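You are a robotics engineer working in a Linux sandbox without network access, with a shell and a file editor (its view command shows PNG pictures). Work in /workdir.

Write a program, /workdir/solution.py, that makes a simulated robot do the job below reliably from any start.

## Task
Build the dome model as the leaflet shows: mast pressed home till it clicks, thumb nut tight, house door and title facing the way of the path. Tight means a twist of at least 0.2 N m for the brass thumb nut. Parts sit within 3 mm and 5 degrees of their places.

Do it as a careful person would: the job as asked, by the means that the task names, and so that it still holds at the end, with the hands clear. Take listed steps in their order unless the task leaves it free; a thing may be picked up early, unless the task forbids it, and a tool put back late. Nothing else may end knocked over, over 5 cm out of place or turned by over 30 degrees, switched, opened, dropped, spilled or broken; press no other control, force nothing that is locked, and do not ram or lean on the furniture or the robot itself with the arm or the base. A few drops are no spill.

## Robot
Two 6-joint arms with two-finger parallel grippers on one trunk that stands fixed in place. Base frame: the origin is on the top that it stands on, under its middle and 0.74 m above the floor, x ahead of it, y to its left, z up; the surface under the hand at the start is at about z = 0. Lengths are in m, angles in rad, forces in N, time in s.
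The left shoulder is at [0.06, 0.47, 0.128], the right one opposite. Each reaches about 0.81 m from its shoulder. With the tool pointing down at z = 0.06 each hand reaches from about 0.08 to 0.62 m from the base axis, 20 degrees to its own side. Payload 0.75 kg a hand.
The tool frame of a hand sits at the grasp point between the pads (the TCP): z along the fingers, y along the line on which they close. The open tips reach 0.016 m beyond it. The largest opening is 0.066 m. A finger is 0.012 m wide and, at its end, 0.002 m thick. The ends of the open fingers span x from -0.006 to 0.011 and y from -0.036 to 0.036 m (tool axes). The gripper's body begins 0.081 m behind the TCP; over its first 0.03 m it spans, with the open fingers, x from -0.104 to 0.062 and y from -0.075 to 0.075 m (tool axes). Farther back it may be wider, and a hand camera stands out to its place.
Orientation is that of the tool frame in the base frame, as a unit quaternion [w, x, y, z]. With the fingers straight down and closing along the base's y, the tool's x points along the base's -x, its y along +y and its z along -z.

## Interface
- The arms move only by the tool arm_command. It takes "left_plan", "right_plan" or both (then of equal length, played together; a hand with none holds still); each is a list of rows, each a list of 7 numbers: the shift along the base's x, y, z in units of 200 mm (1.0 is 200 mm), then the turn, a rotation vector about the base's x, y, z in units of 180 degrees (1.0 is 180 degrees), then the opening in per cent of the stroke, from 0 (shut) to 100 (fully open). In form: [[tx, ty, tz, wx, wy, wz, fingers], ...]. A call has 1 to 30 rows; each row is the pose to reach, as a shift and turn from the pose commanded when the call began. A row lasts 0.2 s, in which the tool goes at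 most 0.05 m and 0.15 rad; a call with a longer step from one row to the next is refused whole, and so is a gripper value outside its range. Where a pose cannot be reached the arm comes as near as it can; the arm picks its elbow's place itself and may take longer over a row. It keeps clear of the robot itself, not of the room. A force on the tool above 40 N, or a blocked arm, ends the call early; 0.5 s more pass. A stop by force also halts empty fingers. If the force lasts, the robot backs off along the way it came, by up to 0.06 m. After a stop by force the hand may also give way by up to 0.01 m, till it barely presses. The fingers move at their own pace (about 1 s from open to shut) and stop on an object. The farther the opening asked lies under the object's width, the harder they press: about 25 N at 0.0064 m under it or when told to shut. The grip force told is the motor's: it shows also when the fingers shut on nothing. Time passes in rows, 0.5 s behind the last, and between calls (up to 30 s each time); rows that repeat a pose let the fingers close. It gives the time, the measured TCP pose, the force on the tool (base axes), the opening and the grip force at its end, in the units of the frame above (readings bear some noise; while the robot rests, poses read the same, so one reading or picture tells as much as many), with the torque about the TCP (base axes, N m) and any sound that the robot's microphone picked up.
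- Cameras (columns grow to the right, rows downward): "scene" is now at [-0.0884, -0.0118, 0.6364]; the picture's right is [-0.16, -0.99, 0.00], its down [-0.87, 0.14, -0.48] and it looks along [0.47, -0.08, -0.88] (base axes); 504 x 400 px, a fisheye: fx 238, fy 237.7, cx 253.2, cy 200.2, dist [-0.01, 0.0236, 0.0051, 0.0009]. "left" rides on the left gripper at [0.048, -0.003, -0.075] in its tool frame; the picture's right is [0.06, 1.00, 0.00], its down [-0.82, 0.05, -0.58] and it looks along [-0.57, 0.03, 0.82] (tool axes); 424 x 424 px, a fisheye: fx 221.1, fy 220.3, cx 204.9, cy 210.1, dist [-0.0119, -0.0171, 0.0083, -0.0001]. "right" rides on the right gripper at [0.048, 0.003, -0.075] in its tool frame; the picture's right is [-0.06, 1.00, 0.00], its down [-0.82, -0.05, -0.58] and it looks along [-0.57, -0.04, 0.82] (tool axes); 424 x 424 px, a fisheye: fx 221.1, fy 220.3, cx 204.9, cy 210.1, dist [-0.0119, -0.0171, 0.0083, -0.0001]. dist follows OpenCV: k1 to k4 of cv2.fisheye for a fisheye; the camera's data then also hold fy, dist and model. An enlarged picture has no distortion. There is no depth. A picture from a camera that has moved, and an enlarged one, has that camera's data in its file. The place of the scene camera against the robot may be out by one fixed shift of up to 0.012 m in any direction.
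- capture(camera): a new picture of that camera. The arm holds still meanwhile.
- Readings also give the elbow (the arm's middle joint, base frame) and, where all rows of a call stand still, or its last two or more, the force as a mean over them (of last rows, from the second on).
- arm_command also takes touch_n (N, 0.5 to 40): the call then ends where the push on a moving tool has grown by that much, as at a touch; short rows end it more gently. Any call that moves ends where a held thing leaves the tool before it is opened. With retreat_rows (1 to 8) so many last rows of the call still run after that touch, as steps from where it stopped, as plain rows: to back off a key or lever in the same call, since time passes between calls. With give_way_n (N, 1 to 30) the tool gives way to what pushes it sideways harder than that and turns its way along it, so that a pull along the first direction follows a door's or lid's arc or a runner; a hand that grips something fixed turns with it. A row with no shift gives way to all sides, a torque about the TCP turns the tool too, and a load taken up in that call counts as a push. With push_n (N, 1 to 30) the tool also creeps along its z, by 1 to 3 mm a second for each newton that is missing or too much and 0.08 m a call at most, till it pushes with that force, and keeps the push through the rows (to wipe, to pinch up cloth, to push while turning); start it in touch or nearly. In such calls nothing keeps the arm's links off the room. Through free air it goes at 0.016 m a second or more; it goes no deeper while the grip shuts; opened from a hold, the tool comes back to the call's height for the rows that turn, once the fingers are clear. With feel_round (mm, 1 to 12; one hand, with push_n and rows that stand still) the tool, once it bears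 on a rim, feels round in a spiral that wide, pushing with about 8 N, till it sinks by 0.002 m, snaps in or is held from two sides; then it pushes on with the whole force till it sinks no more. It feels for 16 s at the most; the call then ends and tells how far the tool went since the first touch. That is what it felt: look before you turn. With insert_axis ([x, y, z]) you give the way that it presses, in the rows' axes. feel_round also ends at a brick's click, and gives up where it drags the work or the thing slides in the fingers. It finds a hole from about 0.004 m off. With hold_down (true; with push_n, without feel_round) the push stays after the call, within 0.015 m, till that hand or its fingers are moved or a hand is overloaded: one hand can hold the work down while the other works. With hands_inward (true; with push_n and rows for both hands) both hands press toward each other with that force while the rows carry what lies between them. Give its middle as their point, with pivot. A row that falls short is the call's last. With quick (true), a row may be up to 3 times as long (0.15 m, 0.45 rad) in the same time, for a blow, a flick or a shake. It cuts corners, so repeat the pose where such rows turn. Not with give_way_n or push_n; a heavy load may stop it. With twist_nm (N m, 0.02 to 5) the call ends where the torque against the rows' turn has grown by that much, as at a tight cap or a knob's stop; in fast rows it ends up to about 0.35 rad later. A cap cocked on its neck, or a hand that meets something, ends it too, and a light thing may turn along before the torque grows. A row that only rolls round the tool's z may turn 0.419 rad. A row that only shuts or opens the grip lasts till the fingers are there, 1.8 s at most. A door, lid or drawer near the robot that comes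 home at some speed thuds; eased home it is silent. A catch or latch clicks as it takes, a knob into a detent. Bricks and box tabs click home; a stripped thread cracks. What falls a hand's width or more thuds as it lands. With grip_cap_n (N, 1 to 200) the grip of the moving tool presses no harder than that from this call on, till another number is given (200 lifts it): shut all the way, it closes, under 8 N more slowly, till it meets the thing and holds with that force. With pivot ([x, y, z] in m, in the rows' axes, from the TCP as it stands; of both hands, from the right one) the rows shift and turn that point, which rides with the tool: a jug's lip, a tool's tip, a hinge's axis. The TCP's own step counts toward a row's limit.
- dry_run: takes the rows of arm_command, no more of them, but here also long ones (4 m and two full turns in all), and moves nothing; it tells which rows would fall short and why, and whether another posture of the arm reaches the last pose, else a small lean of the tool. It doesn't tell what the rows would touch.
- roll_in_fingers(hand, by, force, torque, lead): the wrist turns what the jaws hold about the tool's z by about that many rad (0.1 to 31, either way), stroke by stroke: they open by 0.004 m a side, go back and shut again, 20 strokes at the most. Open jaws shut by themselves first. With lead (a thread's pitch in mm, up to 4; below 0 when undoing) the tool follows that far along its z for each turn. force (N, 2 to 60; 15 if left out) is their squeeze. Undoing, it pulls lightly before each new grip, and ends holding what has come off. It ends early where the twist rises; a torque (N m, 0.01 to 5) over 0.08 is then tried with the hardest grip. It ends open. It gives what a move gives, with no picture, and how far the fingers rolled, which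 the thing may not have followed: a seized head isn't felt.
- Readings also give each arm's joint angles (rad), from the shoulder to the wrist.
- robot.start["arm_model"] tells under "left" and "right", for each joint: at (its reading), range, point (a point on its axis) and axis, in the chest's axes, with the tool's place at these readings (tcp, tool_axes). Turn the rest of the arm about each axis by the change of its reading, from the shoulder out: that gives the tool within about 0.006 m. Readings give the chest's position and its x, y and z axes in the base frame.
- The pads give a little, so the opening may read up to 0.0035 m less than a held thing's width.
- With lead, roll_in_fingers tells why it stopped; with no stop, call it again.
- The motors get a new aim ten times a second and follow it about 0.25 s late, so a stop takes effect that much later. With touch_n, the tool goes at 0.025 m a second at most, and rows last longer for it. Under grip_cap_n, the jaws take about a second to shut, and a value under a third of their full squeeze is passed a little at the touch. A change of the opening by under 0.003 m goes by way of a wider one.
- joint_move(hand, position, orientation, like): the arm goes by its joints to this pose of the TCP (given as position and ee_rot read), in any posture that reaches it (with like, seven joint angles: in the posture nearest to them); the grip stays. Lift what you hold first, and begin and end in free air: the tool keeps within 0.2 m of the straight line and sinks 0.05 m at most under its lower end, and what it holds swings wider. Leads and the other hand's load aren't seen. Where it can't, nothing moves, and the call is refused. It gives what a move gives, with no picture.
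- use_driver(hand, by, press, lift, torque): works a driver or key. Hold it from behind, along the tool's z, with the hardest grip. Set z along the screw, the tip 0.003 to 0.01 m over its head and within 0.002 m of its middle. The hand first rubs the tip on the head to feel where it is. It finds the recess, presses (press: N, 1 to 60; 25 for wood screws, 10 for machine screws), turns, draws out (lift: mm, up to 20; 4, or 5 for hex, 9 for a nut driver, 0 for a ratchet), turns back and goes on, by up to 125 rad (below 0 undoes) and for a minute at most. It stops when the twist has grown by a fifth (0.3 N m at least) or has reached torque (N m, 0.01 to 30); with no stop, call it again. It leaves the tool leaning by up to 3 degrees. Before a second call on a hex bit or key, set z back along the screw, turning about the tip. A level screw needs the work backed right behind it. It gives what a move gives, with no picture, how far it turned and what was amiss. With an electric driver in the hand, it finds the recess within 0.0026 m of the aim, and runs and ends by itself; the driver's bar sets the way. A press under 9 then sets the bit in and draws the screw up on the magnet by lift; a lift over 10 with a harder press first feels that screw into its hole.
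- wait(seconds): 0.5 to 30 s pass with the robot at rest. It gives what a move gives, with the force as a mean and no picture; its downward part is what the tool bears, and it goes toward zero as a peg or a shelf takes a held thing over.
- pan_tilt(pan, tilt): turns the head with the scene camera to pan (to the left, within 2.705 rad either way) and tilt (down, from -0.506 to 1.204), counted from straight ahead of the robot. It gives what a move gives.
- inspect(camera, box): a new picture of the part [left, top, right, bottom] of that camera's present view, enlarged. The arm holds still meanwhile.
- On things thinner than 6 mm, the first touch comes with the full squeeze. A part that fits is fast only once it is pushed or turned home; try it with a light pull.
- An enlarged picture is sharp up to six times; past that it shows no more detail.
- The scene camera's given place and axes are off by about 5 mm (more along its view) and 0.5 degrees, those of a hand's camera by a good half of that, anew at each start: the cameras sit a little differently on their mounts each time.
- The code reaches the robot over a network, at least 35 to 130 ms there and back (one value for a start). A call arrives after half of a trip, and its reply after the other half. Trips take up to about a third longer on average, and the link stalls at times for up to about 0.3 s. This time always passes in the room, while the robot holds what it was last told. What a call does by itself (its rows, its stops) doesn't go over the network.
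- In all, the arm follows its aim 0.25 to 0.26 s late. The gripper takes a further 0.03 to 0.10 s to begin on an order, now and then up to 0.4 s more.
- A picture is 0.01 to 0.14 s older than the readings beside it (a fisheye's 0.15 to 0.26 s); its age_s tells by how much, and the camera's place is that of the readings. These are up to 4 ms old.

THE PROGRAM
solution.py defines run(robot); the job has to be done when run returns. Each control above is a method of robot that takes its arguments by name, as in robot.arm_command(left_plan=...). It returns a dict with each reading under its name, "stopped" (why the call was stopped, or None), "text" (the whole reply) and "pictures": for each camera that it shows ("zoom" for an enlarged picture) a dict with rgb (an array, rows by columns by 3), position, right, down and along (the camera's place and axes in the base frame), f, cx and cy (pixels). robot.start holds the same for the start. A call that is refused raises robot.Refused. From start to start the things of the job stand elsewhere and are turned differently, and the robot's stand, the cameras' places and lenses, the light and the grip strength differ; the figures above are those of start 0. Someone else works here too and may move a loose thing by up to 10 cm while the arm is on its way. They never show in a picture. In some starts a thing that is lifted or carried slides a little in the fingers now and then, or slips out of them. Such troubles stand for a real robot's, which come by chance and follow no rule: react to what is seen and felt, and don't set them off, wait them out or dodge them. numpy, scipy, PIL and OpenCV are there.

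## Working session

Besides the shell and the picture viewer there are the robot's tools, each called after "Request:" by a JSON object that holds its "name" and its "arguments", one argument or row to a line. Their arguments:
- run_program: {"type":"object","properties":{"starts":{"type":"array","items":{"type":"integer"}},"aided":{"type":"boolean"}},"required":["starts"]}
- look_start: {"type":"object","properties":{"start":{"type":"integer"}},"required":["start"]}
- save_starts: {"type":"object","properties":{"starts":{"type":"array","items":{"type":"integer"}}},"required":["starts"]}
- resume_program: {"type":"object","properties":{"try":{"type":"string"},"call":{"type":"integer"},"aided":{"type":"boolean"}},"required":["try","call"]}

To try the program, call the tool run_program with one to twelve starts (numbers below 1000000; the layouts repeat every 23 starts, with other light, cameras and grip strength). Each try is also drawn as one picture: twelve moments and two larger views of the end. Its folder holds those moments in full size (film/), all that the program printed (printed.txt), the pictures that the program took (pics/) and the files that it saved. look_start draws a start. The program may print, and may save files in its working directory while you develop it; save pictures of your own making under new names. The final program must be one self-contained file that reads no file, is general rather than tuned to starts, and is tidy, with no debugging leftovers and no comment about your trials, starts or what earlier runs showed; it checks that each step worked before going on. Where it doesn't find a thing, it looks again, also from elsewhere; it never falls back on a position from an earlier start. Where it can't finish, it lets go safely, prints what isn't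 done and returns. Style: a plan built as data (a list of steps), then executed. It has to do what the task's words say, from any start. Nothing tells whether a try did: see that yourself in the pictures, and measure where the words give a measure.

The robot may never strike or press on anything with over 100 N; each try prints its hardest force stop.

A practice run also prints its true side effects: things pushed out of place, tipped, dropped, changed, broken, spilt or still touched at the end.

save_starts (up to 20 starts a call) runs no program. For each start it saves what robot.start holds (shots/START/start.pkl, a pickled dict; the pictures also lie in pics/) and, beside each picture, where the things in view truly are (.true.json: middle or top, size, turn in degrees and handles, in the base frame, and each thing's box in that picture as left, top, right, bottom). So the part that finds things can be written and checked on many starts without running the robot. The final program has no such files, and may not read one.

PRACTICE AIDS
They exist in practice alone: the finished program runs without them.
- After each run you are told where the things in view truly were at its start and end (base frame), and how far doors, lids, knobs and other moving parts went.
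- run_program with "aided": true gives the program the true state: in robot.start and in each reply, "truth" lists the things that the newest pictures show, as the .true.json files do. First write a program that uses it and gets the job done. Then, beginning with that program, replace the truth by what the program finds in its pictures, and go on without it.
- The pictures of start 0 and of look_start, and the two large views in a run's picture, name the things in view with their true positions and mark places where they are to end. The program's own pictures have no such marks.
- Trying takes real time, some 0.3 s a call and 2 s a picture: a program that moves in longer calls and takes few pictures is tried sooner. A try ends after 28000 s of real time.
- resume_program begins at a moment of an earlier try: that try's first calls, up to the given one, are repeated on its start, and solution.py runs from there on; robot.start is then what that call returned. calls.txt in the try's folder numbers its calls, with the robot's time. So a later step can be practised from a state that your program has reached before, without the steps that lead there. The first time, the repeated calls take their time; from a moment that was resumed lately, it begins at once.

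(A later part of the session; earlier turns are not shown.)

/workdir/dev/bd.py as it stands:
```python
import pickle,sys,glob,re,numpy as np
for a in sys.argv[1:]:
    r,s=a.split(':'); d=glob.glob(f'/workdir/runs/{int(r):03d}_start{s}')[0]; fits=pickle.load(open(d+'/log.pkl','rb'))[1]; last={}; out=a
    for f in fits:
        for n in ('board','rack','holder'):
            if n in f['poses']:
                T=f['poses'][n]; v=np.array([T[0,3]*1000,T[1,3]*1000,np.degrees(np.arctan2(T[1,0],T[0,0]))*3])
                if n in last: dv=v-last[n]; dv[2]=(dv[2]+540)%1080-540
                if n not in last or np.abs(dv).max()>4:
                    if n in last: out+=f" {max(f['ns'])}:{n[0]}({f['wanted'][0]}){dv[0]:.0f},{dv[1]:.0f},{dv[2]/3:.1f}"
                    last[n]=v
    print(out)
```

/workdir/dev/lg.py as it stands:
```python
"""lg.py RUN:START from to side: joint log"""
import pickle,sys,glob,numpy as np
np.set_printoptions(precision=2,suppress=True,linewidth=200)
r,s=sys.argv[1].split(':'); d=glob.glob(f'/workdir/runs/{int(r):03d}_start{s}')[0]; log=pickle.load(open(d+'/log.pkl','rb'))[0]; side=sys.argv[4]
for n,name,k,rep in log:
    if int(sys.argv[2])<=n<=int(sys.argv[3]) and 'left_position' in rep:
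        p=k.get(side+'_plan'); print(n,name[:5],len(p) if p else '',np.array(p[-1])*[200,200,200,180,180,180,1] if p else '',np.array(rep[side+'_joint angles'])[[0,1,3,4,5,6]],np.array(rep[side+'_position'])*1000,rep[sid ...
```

```bash
cd /workdir && python3 dev/tr.py 27:30 | grep -n -i "title" | cut -c1-900 | head -20; echo; python3 dev/tr.py 27:31 | grep -i "title" | cut -c1-900 | awk '!/title inf *$/' | head -20; echo; python3 dev/tr.py 27:43 | tail -12 | cut -c1-900
```

```text
21:1331 title 4.56 l30l30@35 r20r20 L0.7 L1.3 L0.7 C18>-0.2/1.0 shut2.9 L2.0T L9.6T L0.6 C6>-0.4/3.1 lower(2.7,z0.2,1.1d) F1379!(0.18) F1379!(0.24) |1379 TROUBLE the title is not where it was {title 0.85/0.63}
22:1389 title inf  |1389 TROUBLE no grasp takes the title to its place
23:1395 title inf 
24:1395 title inf 
25:1397 title inf 
26:1397 title inf 
27:1399 title inf 
28:1399 title inf 
29:1401 title inf  |1401 slides [(np.float64(inf), 'board', array([16.4, -17.5, 0. ]), 'right'), (np.float64(inf), 'board', array([-16.4, 17.5, -0. ]), 'left'), (np.float64(inf), 'board', array([21.9, -23.4, 0.1]), 'right')]
30:1401 title inf  |1401 TROUBLE no grasp takes the title to its place
31:1407 title inf 
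32:1407 title inf 
33:1409 title inf 
34:1409 title inf 
35:1411 title inf 
36:1411 title inf 
37:1413 title inf  |1413 slides [(np.float64(inf), 'board', array([16.4, -17.5, 0. ]), 'right'), (np.float64(inf), 'board', array([-16.4, 17.5, -0. ]), 'left'), (np.float64(inf), 'board', array([21.9, -23.4, 0.1]), 'right')]
38:1413 title inf  |1413 TROUBLE no grasp takes the title to its place
39:1419 title inf 
40:1419 title inf 

1703 title inf  |1703 TROUBLE no grasp takes the title to its place
1826 title 7.03 l10l10@9 r20r20
1847 title 6.38 l10l10@9 r20r20
1865 title 7.83 l20l20@25 r20r20
1872 title 7.83 l20l20@25 r20r20
1876 title 7.83 l20l20@25 r20r20
1880 title 8.33 l20l20@25 r20r20
1891 title 10.01 l30l30@38 r0r0@105 r20r20
1949 title 5.61 l20l20@11 r20r20
1964 title 5.22 l30l30@11 r20r20
1985 title 5.79 l10l10@9 r20r20
2019 title 7.83 l20l20@25 r20r20
2033 title 7.83 l20l20@25 r20r20
2038 title 7.83 l20l20@25 r20r20
2052 title 9.01 l30l30@38 r0r0@105 r20r20
2068 title 5.96 l30l30@11 r20r20
2074 title 4.61 l20l20@11 r20r20
2080 title 4.53 l20l20@11 r20r20
2094 title 4.95 l30l30@11 r20r20
2117 title 5.8 l10l10@9 r20r20

653 rib 4 2.25 l10l10@4 r0r0 L4.9 L1.4 L0.8 C16>-0.2/1.8 shut5.3 L0.9T L1.8 L1.6 L2.6T L1.3 L0.9 C17>-0.1/1.9 lower(1.2,z-0.5,0.9d) check(1.4,z-0.5,1.2d)
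713 rib 4 0.05 r0r0 L1.5 L3.3 L0.3 C17>-1.0/1.6 shut5.3 L0.3 L6.5 L0.9 L1.2 L1.6 L0.9 C17>-0.3/1.4 lower(0.5,z-0.7,0.2d) check(0.3,z-0.6,0.5d)
768 rib 5 3.14 l10l10@3 r20r20 L3.5 L1.9 L1.2 L1.3 C19>0.7/1.1 shut5.3 L3.8T L1.4 L0.8 L1.3 L1.5 L1.0 C13>-0.2/1.6 lower(0.8,z-0.5,1.0d) check(1.1,z-0.6,1.4d)
828 rib 5 0.98 r10r10 L4.2 L0.6 C22>-0.2/1.5 shut5.1 L1.9T L3.0T L1.3T L1.1 L1.2 L1.1 C18>4.4/1.4 lower(0.2,z3.6,0.6d) L2.0T L1.4 L0.4 C12>-0.7/1.4 lower(0.4,z-0.8,0.4d) check(0.5,z-0.5,0.9d)
906 rib 6 3.73 r60r60 L6.1 L1.1 C20>-1.1/1.8 shut5.3 L1.0 L6.2 L1.2 L1.3 L0.7 C17>-0.4/1.8 lower(0.9,z-0.6,0.7d) check(0.7,z-0.5,0.6d)
964 rib 7 0.19 l10l10 L5.9 L0.7 C21>0.8/0.9 shut5.3 |987 stopped in row 6 (left hand): the held thing left the tool; the commanded pose is now the measured one |987 TROUBLE the left arm was stopped: stopped in row 6 (left hand): the held thing left the tool; the commanded pose is now the measured one {rib 7 0.24/0.51} {rib 7 0.36/0.53} {rib 7 0.30/0.19} {rib 7 0.37/0.20} {rib 7 0.31/0.47} {rib 7 0.75/0.52}
1016 rib 7 9.65 r9r0@45 r30r60 F1021!(0.36) F1021(0.42) F1025(0.43) L7.2 L2.2 L2.0 L0.2 C17>9.0/0.9 shut0.0 |1035 TROUBLE the fingers have missed the rib 7 F1045!(0.36) {rib 7 0.32/0.51} {rib 7 0.30/0.19} {rib 7 0.36/0.20} {rib 7 0.45/0.15} {rib 7 0.28/0.50} {rib 7 0.68/0.51} {rib 7 0.32/0.45} {rib 7 0.53/0.47}
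1063 rib 7 14.22 r8r0@62 l30l60@2 l10l10 F1068!(0.37) F1068(0.46) F1072(0.45) L4.9 L6.8 L0.9 C19>8.6/0.8 shut0.0 |1082 TROUBLE the fingers have missed the rib 7 F1093!(0.33) {rib 7 0.39/0.51} {rib 7 0.33/0.53} {rib 7 0.30/0.19} {rib 7 0.36/0.20} {rib 7 0.31/0.50} {rib 7 0.83/0.51}
1113 rib 7 9.56 r15r0@45 r30r60 F1118!(0.38) F1118(0.47) F1122(0.46) L7.6 L0.6 C22>10.8/1.0 shut0.0 |1131 TROUBLE the fingers have missed the rib 7 F1141!(0.35) {rib 7 0.40/0.51} {rib 7 0.31/0.19} {rib 7 0.36/0.20} {rib 7 0.48/0.14} {rib 7 0.53/0.47} {rib 7 0.30/0.50} {rib 7 0.50/0.50} {rib 7 0.51/0.47} {rib 7 0.41/0.46} {rib 7 0.35/0.46} {rib 7 0.25/0.51} {rib 7 0.30/0.41} {rib 7 0.29/0.25} {rib 7 0.23/0.23} {rib 7 0.00/0.23} {rib 7 0.00/0.23} {rib 7 0.30/0.53} {rib 7 0.28/0.47} {rib 7 0.24/0.45} {rib 7 0.00/0.38} {rib 7 0.00/0.43} {rib 7 0.44/0.43} {rib 7 0.38/0.40} {rib 7 0.48/0.38} {rib 7 0.00/0.34} {rib 7 0.00/0.35} {rib 7 0.28/0.48} {rib 7 0.32/0.48} {rib 7 0.35/0.48} {rib 7 0.26/0.51} {rib 7 0.25/0.33} {rib 7 0.25/0.34} {rib 7 0.33/0.30} {rib 7 0.87/0.54}
1222 rib 7 9.85 r28r0@45 r30r60 F1230!(0.37) F1230(0.46) F1234(0.42) L7.2 L1.4T L1.3 L0.9 C18>11.3/1.2 shut0.0 |1243 TROUBLE the fingers have missed the rib 7 F1256!(0.38) {rib 7 0.39/0.51} {rib 7 0.35/0.54} {rib 7 0.29/0.19} {rib 7 0.46/0.14} {rib 7 0.26/0.50} {rib 7 0.59/0.51} {rib 7 0.59/0.46} {rib 7 0.44/0.49}
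1278 rib 7 10.25 r0r0@45 r30r60 F1284!(0.28) F1284!(0.33) |1284 TROUBLE the rib 7 is not where it was {rib 7 0.39/0.51} {rib 7 0.33/0.52} {rib 7 0.29/0.19} {rib 7 0.45/0.15} {rib 7 0.31/0.50} {rib 7 0.54/0.47} {rib 7 0.56/0.49} {rib 7 0.61/0.47}
1310 rib 7 14.95 r0r0@62 l30l60@2 l10l10 F1316!(0.23) F1316!(0.31) |1316 TROUBLE the rib 7 is not where it was |1319 real 2747 cpu 319
```

```bash
cd /workdir && cat dev/cr.py; ls runs/027_start43 runs/027_start43/film; ls runs/027_start43/pics | awk -F_ '$1>=985 && $1<=1035' | grep png | tr '\n' ' '; python3 dev/lg.py 27:43 982 992 left | cut -c1-200
```

```text
"""cr.py RUN:START SIZE n:x0,y0,x1,y1 (fractions %) ...; on = with overlay"""
from sh import *
d=rundir(sys.argv[1]); size=int(sys.argv[2]); ims=[]
for a in sys.argv[3:]:
    n,_,box=a.partition(':'); ov=n[0]=='o'; n=int(n.lstrip('o')); im=pic(d,n)['rgb']; h,w=im.shape[:2]
    x0,y0,x1,y1=[float(x)/100 for x in box.split(',')] if box else (0,0,1,1)
    x0,x1,y0,y1=int(x0*w),int(x1*w),int(y0*h),int(y1*h)
    im=im[y0:y1,x0:x1]; im=(255*(im/255.)**0.7).astype(np.uint8)
    im=cv2.resize(im,(size,size),interpolation=cv2.INTER_CUBIC)
    if ov:
        f=[f for f in logof(d)[1] if n in f['ns']][-1]; b,vs=restore(d,f); v=vs[f['ns'].index(n)]
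        o=Outline(v,[b.things[w] for w in f['wanted']],[x for x in b.rig.scene() if not(x.shape is PALM and norm(x.at-v.eye.at)<.1)])
        if len(o.owner):
            _,px,ac=o.place(); off,mer=o.search(px,ac,4); hit=(mer*np.exp(-.5*(off/1.2)**2)).max(1)>.06
            for p,k in zip(px,hit): cv2.circle(im,tuple(int(x*8) for x in (p+.5-(x0,y0))*size/(x1-x0,y1-y0)-.5),10,(0,255,255) if k else (255,0,255),-1,cv2.LINE_AA,3)
    ims.append(im)
mont(ims,'/workdir/v/a.png',max(1,min(1600//size,4)),size)
runs/027_start43:
calls.txt
film
film.png
log.pkl
pics
printed.txt
solution.py
start.pkl
trace.txt

runs/027_start43/film:
00_0s.png
01_72s.png
02_128s.png
03_196s.png
04_293s.png
05_447s.png
06_659s.png
07_812s.png
08_999s.png
09_1181s.png
10_1408s.png
11_1594s.png
1006_right.png 1007_zoom.png 1008_zoom.png 1012_right.png 1013_zoom.png 1014_zoom.png 1023_left.png 1024_zoom.png 1025_zoom.png 1027_left.png 1028_zoom.png 1029_zoom.png 985_right.png 986_zoom.png 987_zoom.png 990_right.png 991_zoom.png 992_zoom.png 982 arm_c 1 [ 0.03  0.39 -2.98 -0.    0.   -0.   31.67] [ 0.71  0.56  1.15 -0.14  1.57  2.34] [442.7 179.2 114.1] [5.8, -6.7, 0.6] 0.021
983 arm_c 1 [ 0.1   0.16 -3.02 -0.    0.   -0.   31.67] [ 0.71  0.56  1.15 -0.14  1.56  2.34] [443.  178.7 113.2] [5.9, -5.2, 0.2] 0.021
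984 arm_c 1 [-0.06  0.46 -2.96 -0.    0.   -0.   31.67] [ 0.71  0.56  1.16 -0.14  1.55  2.34] [442.7 179.3 111. ] [5.2, -5.8, 0.9] 0.021
985 arm_c 3 [0. 0. 0. 0. 0. 0. 0.] [ 0.7   0.56  1.16 -0.14  1.56  2.34] [442.7 179.8 111.1] [2.3, -1.9, 0.6] 0.0053
986 arm_c 8 [ 2.12 -1.8  41.88 -0.93 -1.1   0.05  0.  ] [ 0.7   0.54  1.07 -0.14  1.66  2.33] [443.8 178.8 146. ] [-0.8, -0.4, -1.6] 0.0053
987 arm_c 6 [-42.58 -39.54  43.12  -1.63   0.72 -25.78   0.  ] [ 0.81  0.46  1.03 -0.12  1.7   1.98] [404.9 142.8 198.7] [-1.3, 0.2, -0.4] 0.0
988 arm_c 13 [  0.18 158.69  42.76 -19.02   7.35 -81.17 100.  ] [0.33 0.17 1.34 0.26 1.75 0.14] [407.3 300.2 240.4] [5.9, -2.5, 2.0] 0.0655
989 arm_c 11 [-43.06  83.18  31.14 -25.58 -26.08 -56.85 100.  ] [-0.04 -0.09  1.61  0.53  1.76 -1.29] [366.6 383.2 275.6] [4.5, -0.3, 1.7] 0.0655
990 arm_c 6 [-16.92  16.9    4.04  -5.96 -14.14 -14.29 100.  ] [-0.15 -0.18  1.72  0.6   1.74 -1.73] [348.3 401.2 279.8] [4.7, -0.3, 0.9] 0.0655
991 joint   [-0.15 -0.18  1.73  0.6   1.74 -1.73] [348.2 401.4 278. ] [0.7, -0.4, 0.8] 0.0655
```

```bash
cd /workdir && python3 dev/tr.py 27:43 986 1026 -v | cut -c1-200 | grep -v "leg\|line\|creep"; cd dev && python3 cr.py 27:43 520 1019 1020 1021 o1019 o1020 o1021
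```

```text
== 027_start43
986 plan rib 7 0.05 [(0, 'l', 412, 11), (1, 'l', 412, 11)]
987 >> arm_command stopped in row 6 (left hand): the held thing left the tool; the commanded pose is now the measured one
987 TROUBLE the left arm was stopped: stopped in row 6 (left hand): the held thing left the tool; the commanded pose is now the measured one
993 fit [993] board:0.95 mast:0.83 rib 1:0.89 rib 2:0.72 rib 3:0.90 rib 4:0.90 rib 5:0.81 rib 6:0.94 house:0.91 hub:0.89 | board[0.2 -0.1 0.1 0. -0. -0.1]
994 fit [994] rack:0.92 rib 8:0.91 | 
995 fit [995] holder:0.91 title:0.84 | 
996 fit [996] leaflet:0.96 | leaflet[0. -0. -0. 0. -0. 0.]
997 fit [997] ring:0.95 | ring[-0. 0. 0. -0. 0. 0.6]
998 fit [998] disc:0.88 | disc[-0. -0. 0. -0. -0. 0.2]
999 fit [999] nut:0.87 | nut[0.1 0. -0.1 0.1 0.1 0.1]
1000 fit [1000] red tree:0.78 | red tree[-0. 0. 0. 0. 0. -0.1]
1001 fit [1001] green tree 1:0.83 | green tree 1[0. -0. 0. -0. -0. 0.1]
1002 fit [1002] green tree 2:0.84 | green tree 2[-0. -0. 0. -0. -0. 0.]
1003 find rib 7 [643.8 -442.7 0.6] 167 [0. -1. -0.] 0.24/0.51
1004 find rib 7 [461.7 -584.7 2.5] 107 [-0. 1. -0.] 0.36/0.53
1005 find rib 7 [-124.4 386.3 3. ] 58 [-0. -1. 0.] 0.30/0.19
1006 find rib 7 [-98.5 357.1 2.9] 116 [0. 1. -0.] 0.37/0.20
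1008 fit [1008] board:0.87 rack:0.90 holder:0.92 | left hand[-0.4 0.2 -0.4 0. -0.1 -0.2]
1009 find rib 7 [670.1 187.2 3.1] -46 [-0. 1. 0.] 0.31/0.47
1010 find rib 7 [564.4 -592. 0.6] 116 [0.1 1. 0.1] 0.75/0.52
1016 plan rib 7 9.65 [(0, 'r', 374, 9), (45, 'r', 374, 0), (45, 'r', 366, 30), (1, 'r', 366, 60)]
1021 fit [1019, 1020, 1021] MISSED rib 7:0.36 | left hand[0.3 -0.2 -0. -0.1 -0.3 0. ] right hand[-0.3 0.7 -0.1 -0.1 -0. -0. ] rib 7[0.4 -1.3 0.4 -0.1 -1.8 -0.2]
1021 fit [1019, 1020, 1021] rib 7:0.42 | left hand[-0.1 0.1 0. 0.1 0.1 0. ] right hand[-0.3 0.1 -0.1 0. -0. -0. ] rib 7[20. -6.5 0.8 0.6 -5.4 0.1]
1025 fit [1023, 1024, 1025] rib 7:0.43 | left hand[-0. -0. 0. 0. 0. 0.] right hand[-0.2 -0.1 -0.1 0. -0. 0. ] rib 7[0.5 -0.1 -1.1 -0.1 0.3 0.2]
```

View /workdir/v/a.png

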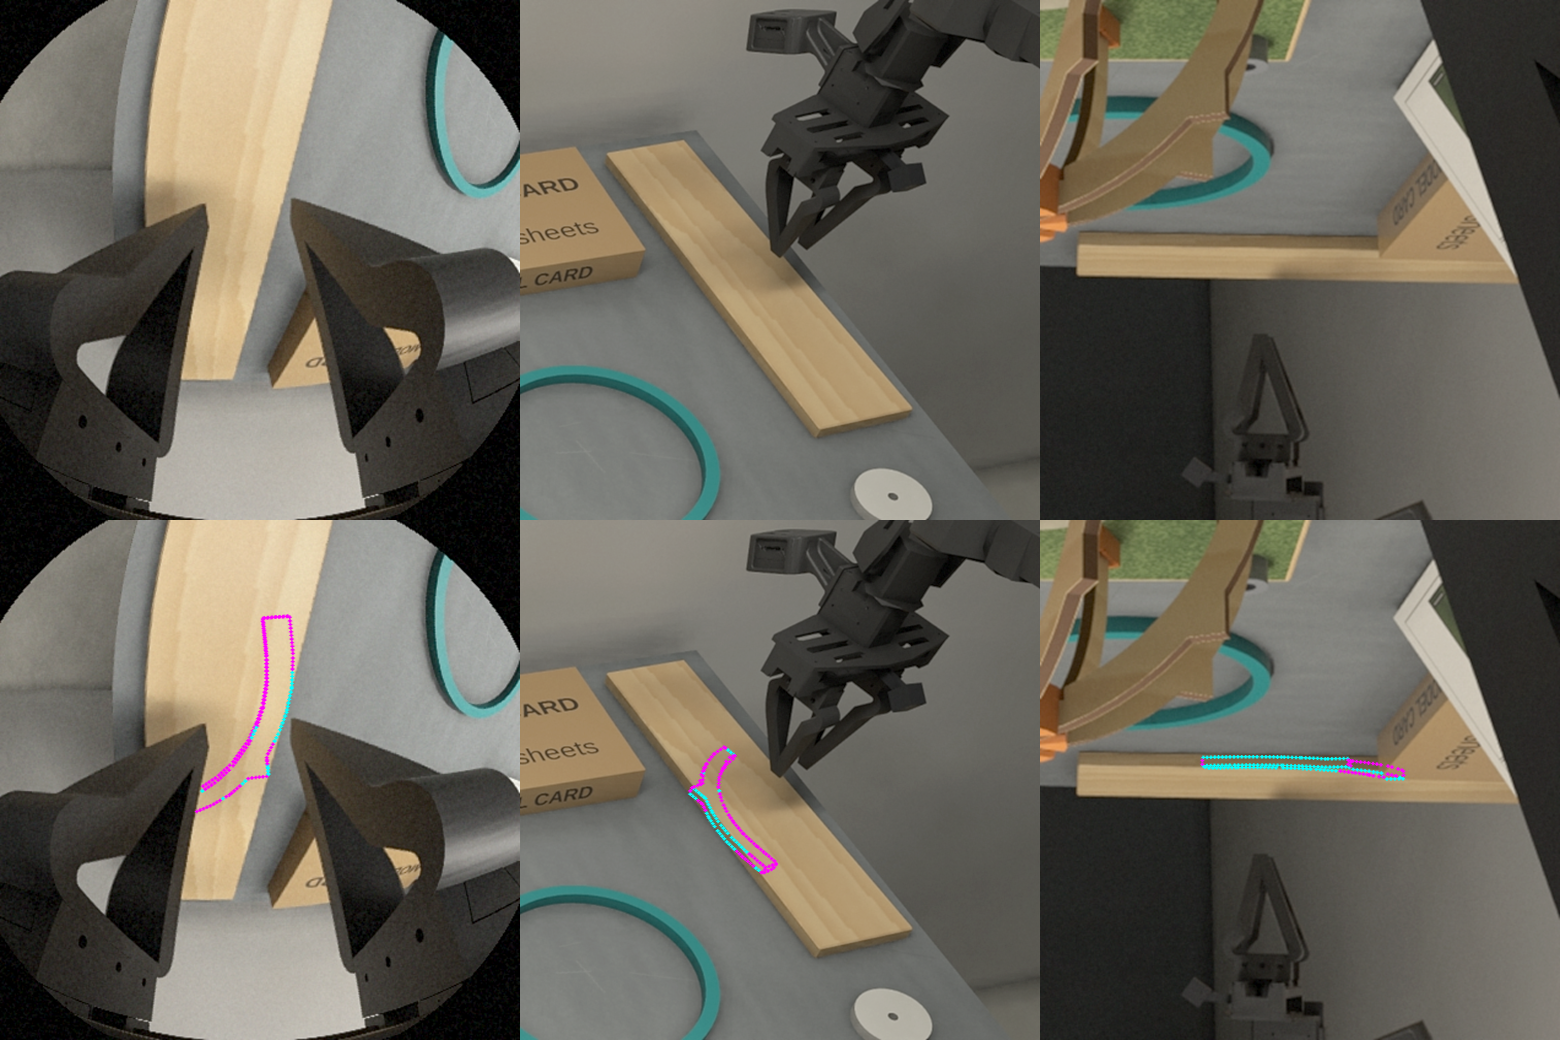

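```bash
cd /workdir/dev && python3 cr.py 27:43 760 992 994 1008 993; cat ../runs/027_start43/printed.txt | tail -30 | cut -c1-250
```

```text
Stopped: the rib 7 is not where it was. Not done: rib 7, rib 8, disc, nut, ring, red tree, green tree 1, green tree 2, title.
```

View /workdir/v/a.png

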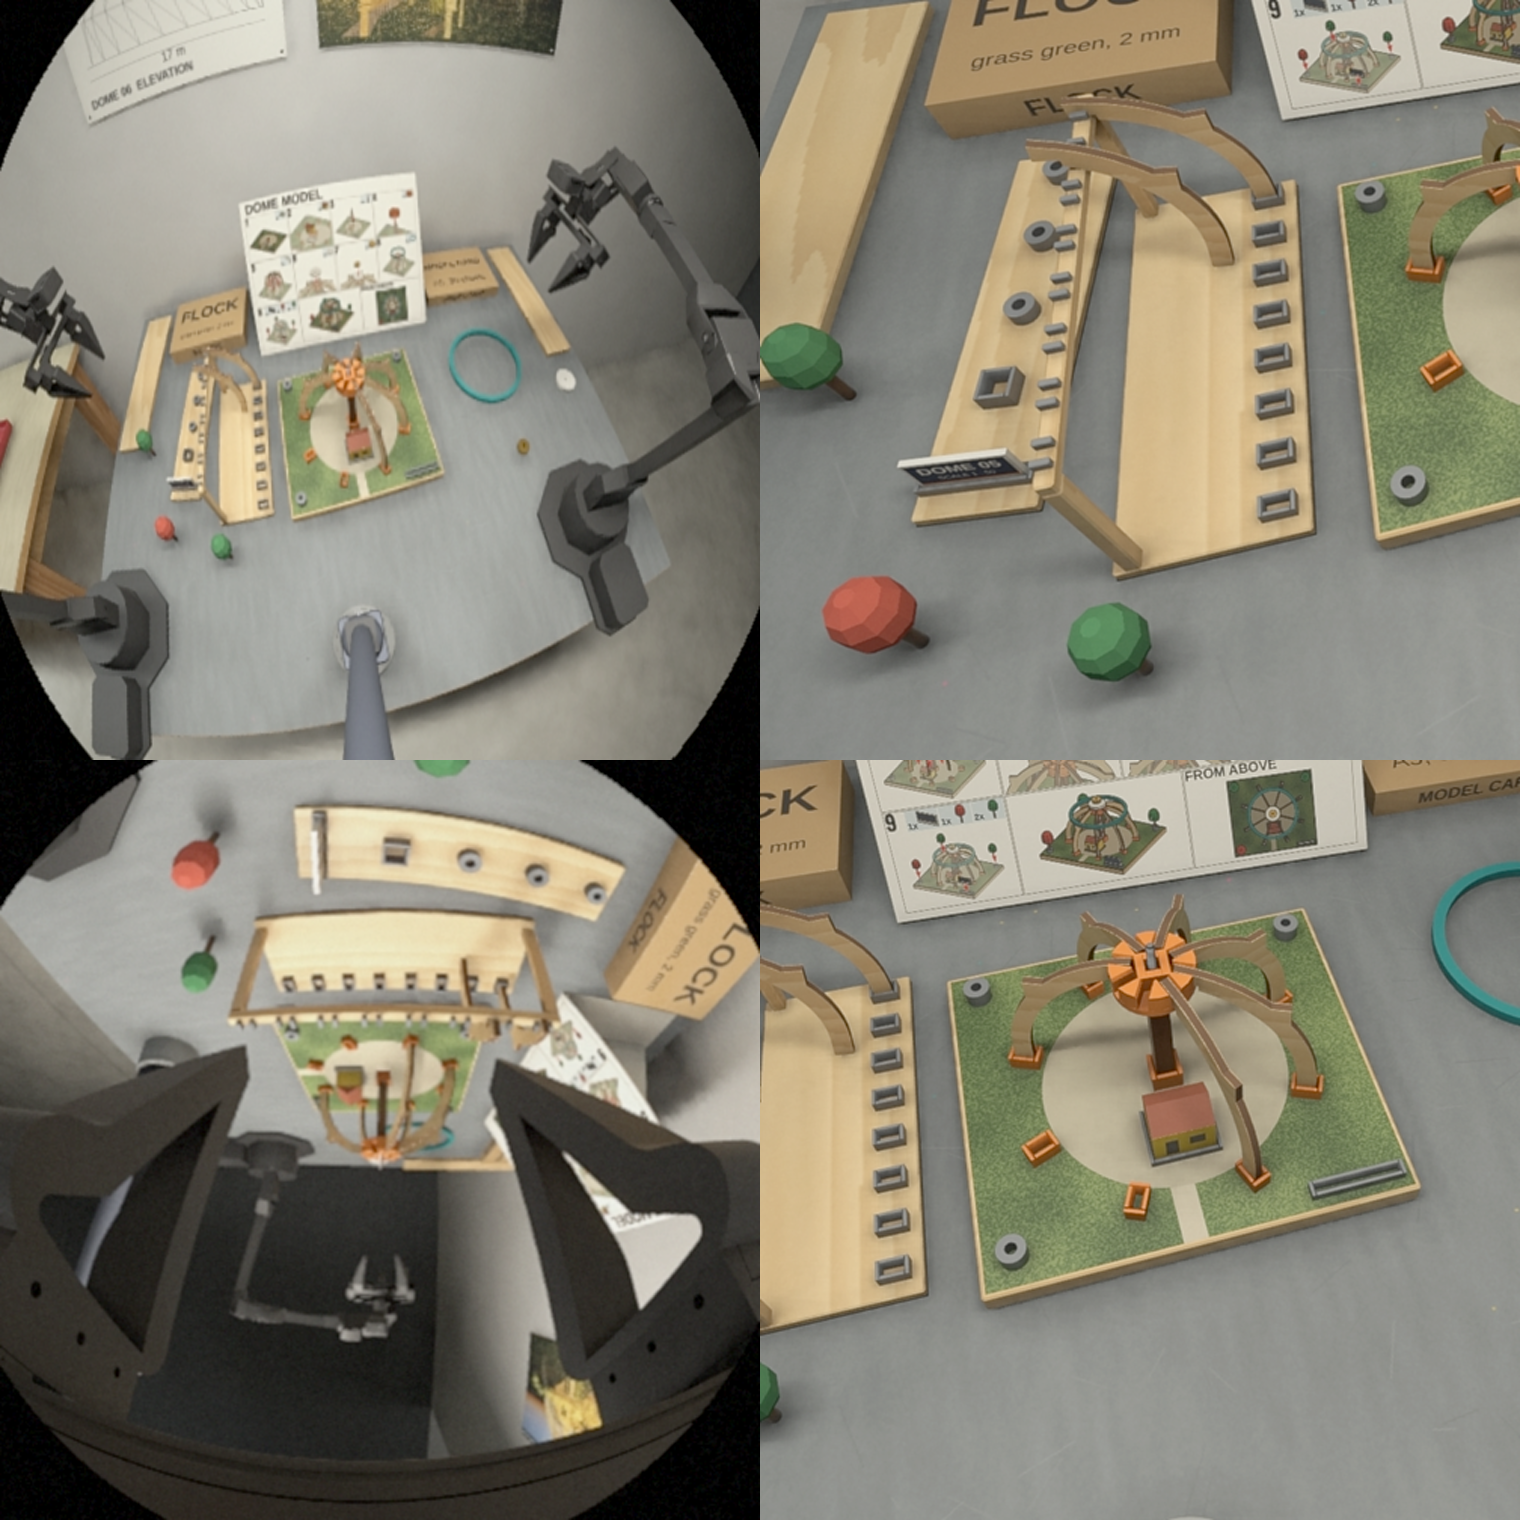

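```bash
cd /workdir && python3 dev/tr.py 27:31 1700 | cut -c1-700 | grep -v "title inf *$" | grep -v '^[0-9]* title [0-9.]* [rl0-9@ ]*$'; python3 dev/bd.py 27:31; cat src/25_parts.py | sed -n 1,123p; cat dev/st.py dev/an21.py
```

```text
== 027_start31
 check(0.6,z0.2,0.1d)
1703 title inf  |1703 TROUBLE no grasp takes the title to its place
2157 title 9.33 l20l20@25 r20r20 |2157 slides [(np.float64(6.6), 'holder', array([40. , -0. , 0.1]), 'left'), (np.float64(6.7), 'holder', array([36.9, -15.3, -0. ]), 'left'), (np.float64(6.8), 'holder', array([32., -0., 0.]), 'left')] L1.4 L1.7 L0.6 C16>0.4/0.8 shut19.5 F2194!(0.53) {title 0.85/0.64} |2195 TROUBLE no grasp takes the title to its place
2201 title inf  |2201 slides [(np.float64(inf), 'board', array([14.7, -19. , -0. ]), 'right'), (np.float64(inf), 'board', array([19. , 14.7, 0. ]), 'left'), (np.float64(inf), 'board', array([19.6, -25.3, -0. ]), 'right')]
2201 title inf  |2201 TROUBLE no grasp takes the title to its place
2207 title inf  |2207 slides [(np.float64(inf), 'board', array([14.7, -19. , -0. ]), 'right'), (np.float64(inf), 'board', array([19. , 14.7, 0. ]), 'left'), (np.float64(inf), 'board', array([19.6, -25.3, -0. ]), 'right')]
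2207 title inf  |2207 TROUBLE no grasp takes the title to its place
2213 title inf  |2213 slides [(np.float64(inf), 'board', array([14.7, -19. , -0. ]), 'right'), (np.float64(inf), 'board', array([19. , 14.7, 0. ]), 'left'), (np.float64(inf), 'board', array([19.6, -25.3, -0. ]), 'right')]
2213 title inf  |2213 TROUBLE no grasp takes the title to its place
2219 title inf  |2219 slides [(np.float64(inf), 'board', array([14.7, -19. , -0. ]), 'right'), (np.float64(inf), 'board', array([19. , 14.7, 0. ]), 'left'), (np.float64(inf), 'board', array([19.6, -25.3, -0. ]), 'right')]
2219 title inf  |2219 TROUBLE no grasp takes the title to its place
2225 title inf  |2225 slides [(np.float64(inf), 'board', array([14.7, -19. , -0. ]), 'right'), (np.float64(inf), 'board', array([19. , 14.7, 0. ]), 'left'), (np.float64(inf), 'board', array([19.6, -25.3, -0. ]), 'right')]
2225 title inf  |2225 TROUBLE no grasp takes the title to its place |2225 real 3817 cpu 394
27:31 575:r(rib 7)-4,3,-0.2 996:b(nut)-4,3,-1.2 2190:h(board)38,-2,0.1


RIB_RADIUS, RIB_ANGLES = 105.0, 22.5 + 45.0 * np.arange(8)
HOUSE_AT, TITLE_AT = (0.0, -50.0), (108.0, -120.0)
RED_TREE_AT, GREEN_TREES_AT = (-126.0, -111.0), ((-126.0, 111.0), (126.0, 111.0))
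RACK_ROW, HOLDER_TITLE_AT = 34.0 * (np.arange(8) - 3.5), (0.0, -60.0)


def board_faces():
    """The origin is in the middle of the lawn; the path runs toward -y."""
    faces = slab(300.8, 270.7, -18, 0, 1.5, "pine")
    faces += [(rectangle(293.5, 263.3, 0.02), "lawn"), (circle(91.3, 0.06, 64), "sand")]
    faces += put([(rectangle(17, 51.7, 0.04), "sand")], -8.1, -105.85)
    for angle in RIB_ANGLES:
        faces += put(put(pocket(14.8, 6.8, 3.55, 12, 1.2, 3, "orange"), RIB_RADIUS), yaw=angle)
    faces += pocket(14.6, 14.6, 4.05, 16, 1.3, 3, "orange")
    faces += put(pocket(45, 37, 3.2, 6, 1.1, 2.5, "grey"), *HOUSE_AT)
    faces += put(pocket(61.2, 5, 3.05, 7.5, 1.0, 2.5, "grey"), *TITLE_AT)
    for place in (RED_TREE_AT, *GREEN_TREES_AT):
        faces += put(tube(10, 4.1, 0, 13, "grey", 24, "dark"), *place)
    return faces


def rack_faces():
    """The origin is in the middle of the row of pockets for the ribs' feet; their heads lie toward -x."""
    faces = put(slab(112.6, 273.5, -8, 0, 1, "pine"), -39) + put(slab(10, 272, 108.5, 118, 0.8, "pine"), -83.3)
    for y in (-130.3, 130.3):
        faces += put(block(10, 10, 0, 108.5, "pine"), -83.3, y)
    for y in RACK_ROW:
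        faces += put(pocket(14.9, 6.6, 3.25, 10, 1.2, 3, "grey"), 0, y)
        for side in (-5.7, 5.7):
            faces += put(block(9.9, 4.1, 118, 123.75, "grey"), -83.3, y + side)
    return faces


def holder_faces():
    """The origin is under the mast."""
    faces = put(slab(72, 280, -8, 0, 1, "pine"), 0, 60) + pocket(14.8, 14.8, 3.27, 15, 1.2, 3, "grey")
    faces += put(pocket(61.3, 5.2, 3.2, 9, 1, 2.5, "grey"), *HOLDER_TITLE_AT)
    for y in (60, 120, 180):
        faces += put(tube(9.85, 4.3, 0, 12, "grey", 24, "dark"), 0, y)
    return faces


def house_faces():
    """The door is in the wall toward -y."""
    gables = [np.array([(x, -18, 32), (x, 18, 32), (x, 0, 46)]) for x in (-22, 22)]
    faces = block(44, 36, 0, 32, "yellow") + loft(gables, "roof")
    return faces + put(block(9, 1, 7.1, 24.2, "dark"), -9, -18) + put(block(11, 1, 15.1, 24.2, "dark"), 9, -18)


def mast_faces():
    stud = loft([circle(3, 128, 16), circle(3, 150, 16), circle(2, 151, 16)], "steel")
    return block(14, 14, 0, 112.8, "walnut") + block(9, 9, 112.8, 128, "walnut")[1:] + stud


def hub_faces():
    def tooth(slot, z):
        sin, cos = np.sin(22.5 * DEG), np.cos(22.5 * DEG)
        (x0, y0), (x1, y1) = ((r * cos + slot * sin, r * sin - slot * cos) for r in (12.45, 27.6))
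        return np.array([(x0, y0, z), (x1, y1, z), (28, 0, z), (x1, -y1, z), (x0, -y0, z)])

    faces = loft([circle(28, 0), circle(28, 5)], "orange") + pocket(10, 10, 5, 18.5, 0.01, 1, "orange")
    for k in range(8):
        faces += put(loft([tooth(3.4, 5), tooth(3.4, 14.8), tooth(4.6, 18.5)], "orange")[1:], yaw=45 * k)
    return faces


def rib_faces():
    """The origin is under the foot; x points out of the dome."""
    outer = [(7, 0), (7, 22), (5, 41), (1, 56), (-4.45, 69), (-13.4, 84.8), (-26.7, 100.4), (-41, 112.4), (-56, 121),
             (-72, 127.3), (-90, 131.1)]
    inner = [(-7, 0), (-7.3, 22), (-8.8, 38), (-12.5, 52), (-17.1, 63), (-23.9, 75), (-37, 91), (-49, 100.7),
             (-62, 108.4), (-74.5, 113.5), (-74.5, 118)]
    ledge, chin = (-13.4, 100.4), (-90, 118)
    pieces = [[inner[i], outer[i], outer[i + 1], inner[i + 1]] for i in range(10)]
    pieces += [[outer[5], ledge, outer[6]], [inner[10], outer[10], chin]]
    rim = outer[:6] + [ledge] + outer[6:] + [chin] + inner[::-1]
    faces = [([(x, y, z) for x, z in piece], "ply") for piece in pieces for y in (-3, 3)]
    return faces + loft([[(x, y, z) for x, z in rim] for y in (-3, 3)], "burnt", capped=False)


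def nut_faces():
    """A knurled head on a narrow boss."""
    profile = ((3.1, 0), (7, 0), (7, 5), (14, 5), (14, 15), (3.1, 15), (3.1, 0))
    return loft([circle(r, z, 24) for r, z in profile], ["brass", "knurl", "brass", "knurl", "brass", "dark"], capped=False)


def title_faces():
    """The print is on the face toward -y."""
    sheet = [(x, -2.03, z) for x, z in ((-28, 11), (28, 11), (28, 33), (-28, 33))]
    return block(60, 4, 0, 34, "white") + [(sheet, "navy")]


def tree_faces(paint):
    trunk = loft([circle(3, 0, 16), circle(3.8, 1, 16), circle(3.8, 33, 16)], "burnt")
    crown = ((7, 33), (16, 38), (18, 44.3), (18, 58.3), (14, 69), (5, 76))
    return trunk + loft([circle(r, z, 9) for r, z in crown], paint)


# Cuts through a finger, in the tool's axes: z, least x, greatest x, inner y, outer y (y from the pad outward).
FINGER_CUTS = np.array([(-80, -20.5, 23.5, 7, 24), (-62, -23.8, 29.7, 7, 22), (-54, -25.7, 31.9, 6.6, 21.5),
                        (-47, -23.5, 25.9, 5.9, 22), (-43, -22.2, 21.8, 5.5, 23.1), (-33, -18.8, 18.1, 4.8, 23),
                        (16, -2, 8, 0.3, 1.7)])


def finger_faces(side):
    return loft([[(x0, side * y0, z), (x1, side * y0, z), (x1, side * y1, z), (x0, side * y1, z)]
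                 for z, x0, x1, y0, y1 in FINGER_CUTS], "black")


def palm_faces():
    """The rail of the fingers, the two cameras and the wrist, in the tool's axes."""
    boxes = ((-36, 26, 152, -108, -80), (26, 62, 24, -100, -70), (-113, -30, 44, -145, -90), (-35, 35, 64, -235, -108))
    return [face for x0, x1, depth, low, high in boxes for face in put(block(x1 - x0, depth, low, high, "black"), (x0 + x1) / 2)]


def stand_faces(shoulders):
    """The robot's post and the feet of its arms."""
    faces = loft([circle(r, z, 12) for r, z in ((52, 0), (52, 20), (24, 25), (24, 560))], "black")
    for x, y, _ in shoulders:
        faces += put(loft([circle(r, z, 12) for r, z in ((90, 0), (90, 75), (65, 80), (65, 160))], "black"), x / MM, y / MM)
    return faces
from t6 import *
barred.n=0
def state(a,n):
    r,s=a.split(':'); d=glob.glob(f'/workdir/runs/{int(r):03d}_start{s}')[0]; L,F,_=pickle.load(open(d+'/log.pkl','rb'))
    b=Builder(Fake(pickle.load(open(d+'/start.pkl','rb')))); rig=b.rig; f=[f for f in F if max(f['ns'])<=n][-1]; rig.camera.eye.T=f['scene_eye']
    for i,(a,h) in enumerate(zip(rig.arms,f['hands'])): a.errors=h[2]; a.cov=f['covs'][i]; a.hand.T=h[0]
    for k,T in f['poses'].items(): t=b.things[k]; t.parent,t.T,t.known=None,T,True
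    for k,(p,fast) in f['parents'].items():
        if k not in f['poses']: continue
        t=b.things[k]; t.fast=fast
        if p and p.endswith('hand'):
            i=p.startswith('right'); a=rig.arms[i]; t.attach(a.hand); a.held=t; a.opening=0.0; a.grasp=Grasp(*f['grasps'][i])
        elif p: t.attach(b.things[p])
    rep=[r for m,_,_,r in L if m<=n and 'left_position' in r][-1]
    for a in rig.arms: a.read(rep)
    return b
from st import *
import kit
from sh import pic,rundir
b=state('26:8',735); rig=b.rig; d=rundir('26:8'); whole=View(pic(d,727),rig.camera.eye); close=View(pic(d,735),rig.camera.eye)
rig.camera.close_up=lambda P: close if close.inside(close.pixels(P.mean(0)),100) else None
t=b.things['green tree 2']; t0=time.time(); print(rig.find(t,rig.camera,whole),t.middle*1000,angle_between(t.T[:3,2],UP)/DEG,time.time()-t0)
b=state('26:4',1043); rig=b.rig; d=rundir('26:4'); n=b.things['nut']
vs=[View(pic(d,1041),rig.arms[1].camera.eye)]; rig.fit(vs,[n],{n:rig.slack(n)},[n],reaches=(14,7,4))
```

```bash
cd /workdir && python3 dev/tr.py 27:31 2186 2196 -v | cut -c1-200 | grep -v "leg\|line\|creep" | head -20; cd dev; python3 cr.py 27:31 520 2194 o2194 2195; cat t6.py
```

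```text
== 027_start31
2190 fit [2190] board:0.93 mast:0.64 rib 1:0.82 rib 2:0.84 rib 3:0.90 rib 4:0.67 rib 5:0.89 rib 6:0.85 rib 7:0.91 rib 8:0.87 ring:0.87 house:0.82 hub:0.78 disc:0.83 nut:0.83 red tree:0.73 green tree 1
2191 fit [2191] rack:0.95 | 
2192 fit [2192] holder:0.93 title:0.57 | 
2193 fit [2193] leaflet:0.92 | leaflet[0. 0. -0. -0. -0. -0.]
2194 fit [2194] MISSED title:0.53 | title[0.1 -0.2 -0.8 1. 0.1 -1.3]
2195 find title [544.5 221.7 2. ] 91 [0. 1. 0.] 0.85/0.64
2195 plan title inf []
2195 TROUBLE no grasp takes the title to its place

from kit import *
class Fake:
    def __init__(s,st): s.start=st
def world(s):
    b=Builder(Fake(shot(s))); T=truth(s); th=b.things
    def P(t,k): return shift(*t['centre'])@turn_z(t['yaw']*DEG)@turn_y(t['tilt']*DEG)@shift(*-k.middle)
    g=lambda n:[t for t in T if t['name']==n]
    t=g('site board')[0]; b.board.T=shift(*t['centre'][:2],.02)@turn_z(t['yaw']*DEG)
    ribs=g('plywood rib'); c=np.mean([t['centre'] for t in ribs],0); th['rack'].T=shift(c[0],c[1],.009)@turn_z(ribs[0]['yaw']*DEG)@mm(41.5)
    t=g('title plate')[0]; th['holder'].T=shift(*t['centre'][:2],.009)@turn_z(t['yaw']*DEG)@mm(0,60)
    th['leaflet'].T=shift(.53,0,0); th['ring'].T=shift(.42,-.34,0); th['nut'].T=shift(.25,-.33,0)
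    for n,k in (('house','model house'),('hub','crown hub'),('disc','clamp disc'),('red tree','red model tree')): th[n].T=P(g(k)[0],th[n].kind)
    for i,t in enumerate((g('green model tree')*2)[:2]): th[f'green tree {i+1}'].T=P(t,GREEN_TREE)@mm(0,0,0)
    for x in th.values(): x.known=True
    return b
def barred(arm,poses):
    out=[]
    for T in poses:
        t,k=(apply(T,x) for x in hand_clouds(.04)); r=lambda P,c:np.linalg.norm((P-c)[:,:2],axis=1).min()
        out.append(bool(r(t,arm.link.shoulder)<.105 or r(k[k[:,2]<.25],arm.link.shoulder)<.09 if (k[:,2]<.25).any() else 0) or r(k,0)<.03)
    barred.n+=1; return out
Arm.barred=barred
if __name__=='__main__':
  import kit; last=[]
  kit.trace=lambda *a:last.append(a)
  for s in map(int,sys.argv[1:]):
    b=world(s); rig=b.rig; out=f'{s}:'
    for step in PLAN:
        t0=time.time(); n=step.part; part=b.things[n]; seat,*so=b.places_for(step); barred.n=0
        sl=b.best_slide(step)
        if sl:
            out+=f' <{sl[0].name[0]}{sl[1][0]*1000:.0f},{sl[1][1]*1000:.0f}{sl[2].side[0]}>'
            for t in [t for t in rig.known() if not t.parent and sl[0].bears(t.middle)]: t.T=shift(*sl[1])@t.T
            b.slid[sl[0]]+=sl[1]; seat,*so=b.places_for(step)
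        try:
            Route(rig,part,seat,so).next_leg(); a=last[-1]
            if a[2]>2.5 or len(a[3])>2 or sl: out+=f' {n.replace("green tree ","g").replace(" tree","")}:{a[2]:.1f}'+''.join(f'{x[1]}{x[3]}'+(('@%d '%x[0] if x[0]>=2+len(so) else '@s '))*(x[0]>1 and i%2) for i,x in enumerate(a[3]))
        except Trouble as e: out+=f' !!{n}'
        part.parent,part.T=seat; out+=f'[{time.time()-t0:.0f}s]'*(time.time()-t0>30)+f'[{barred.n}q]'*(barred.n>200)
    print(out,flush=True)
```

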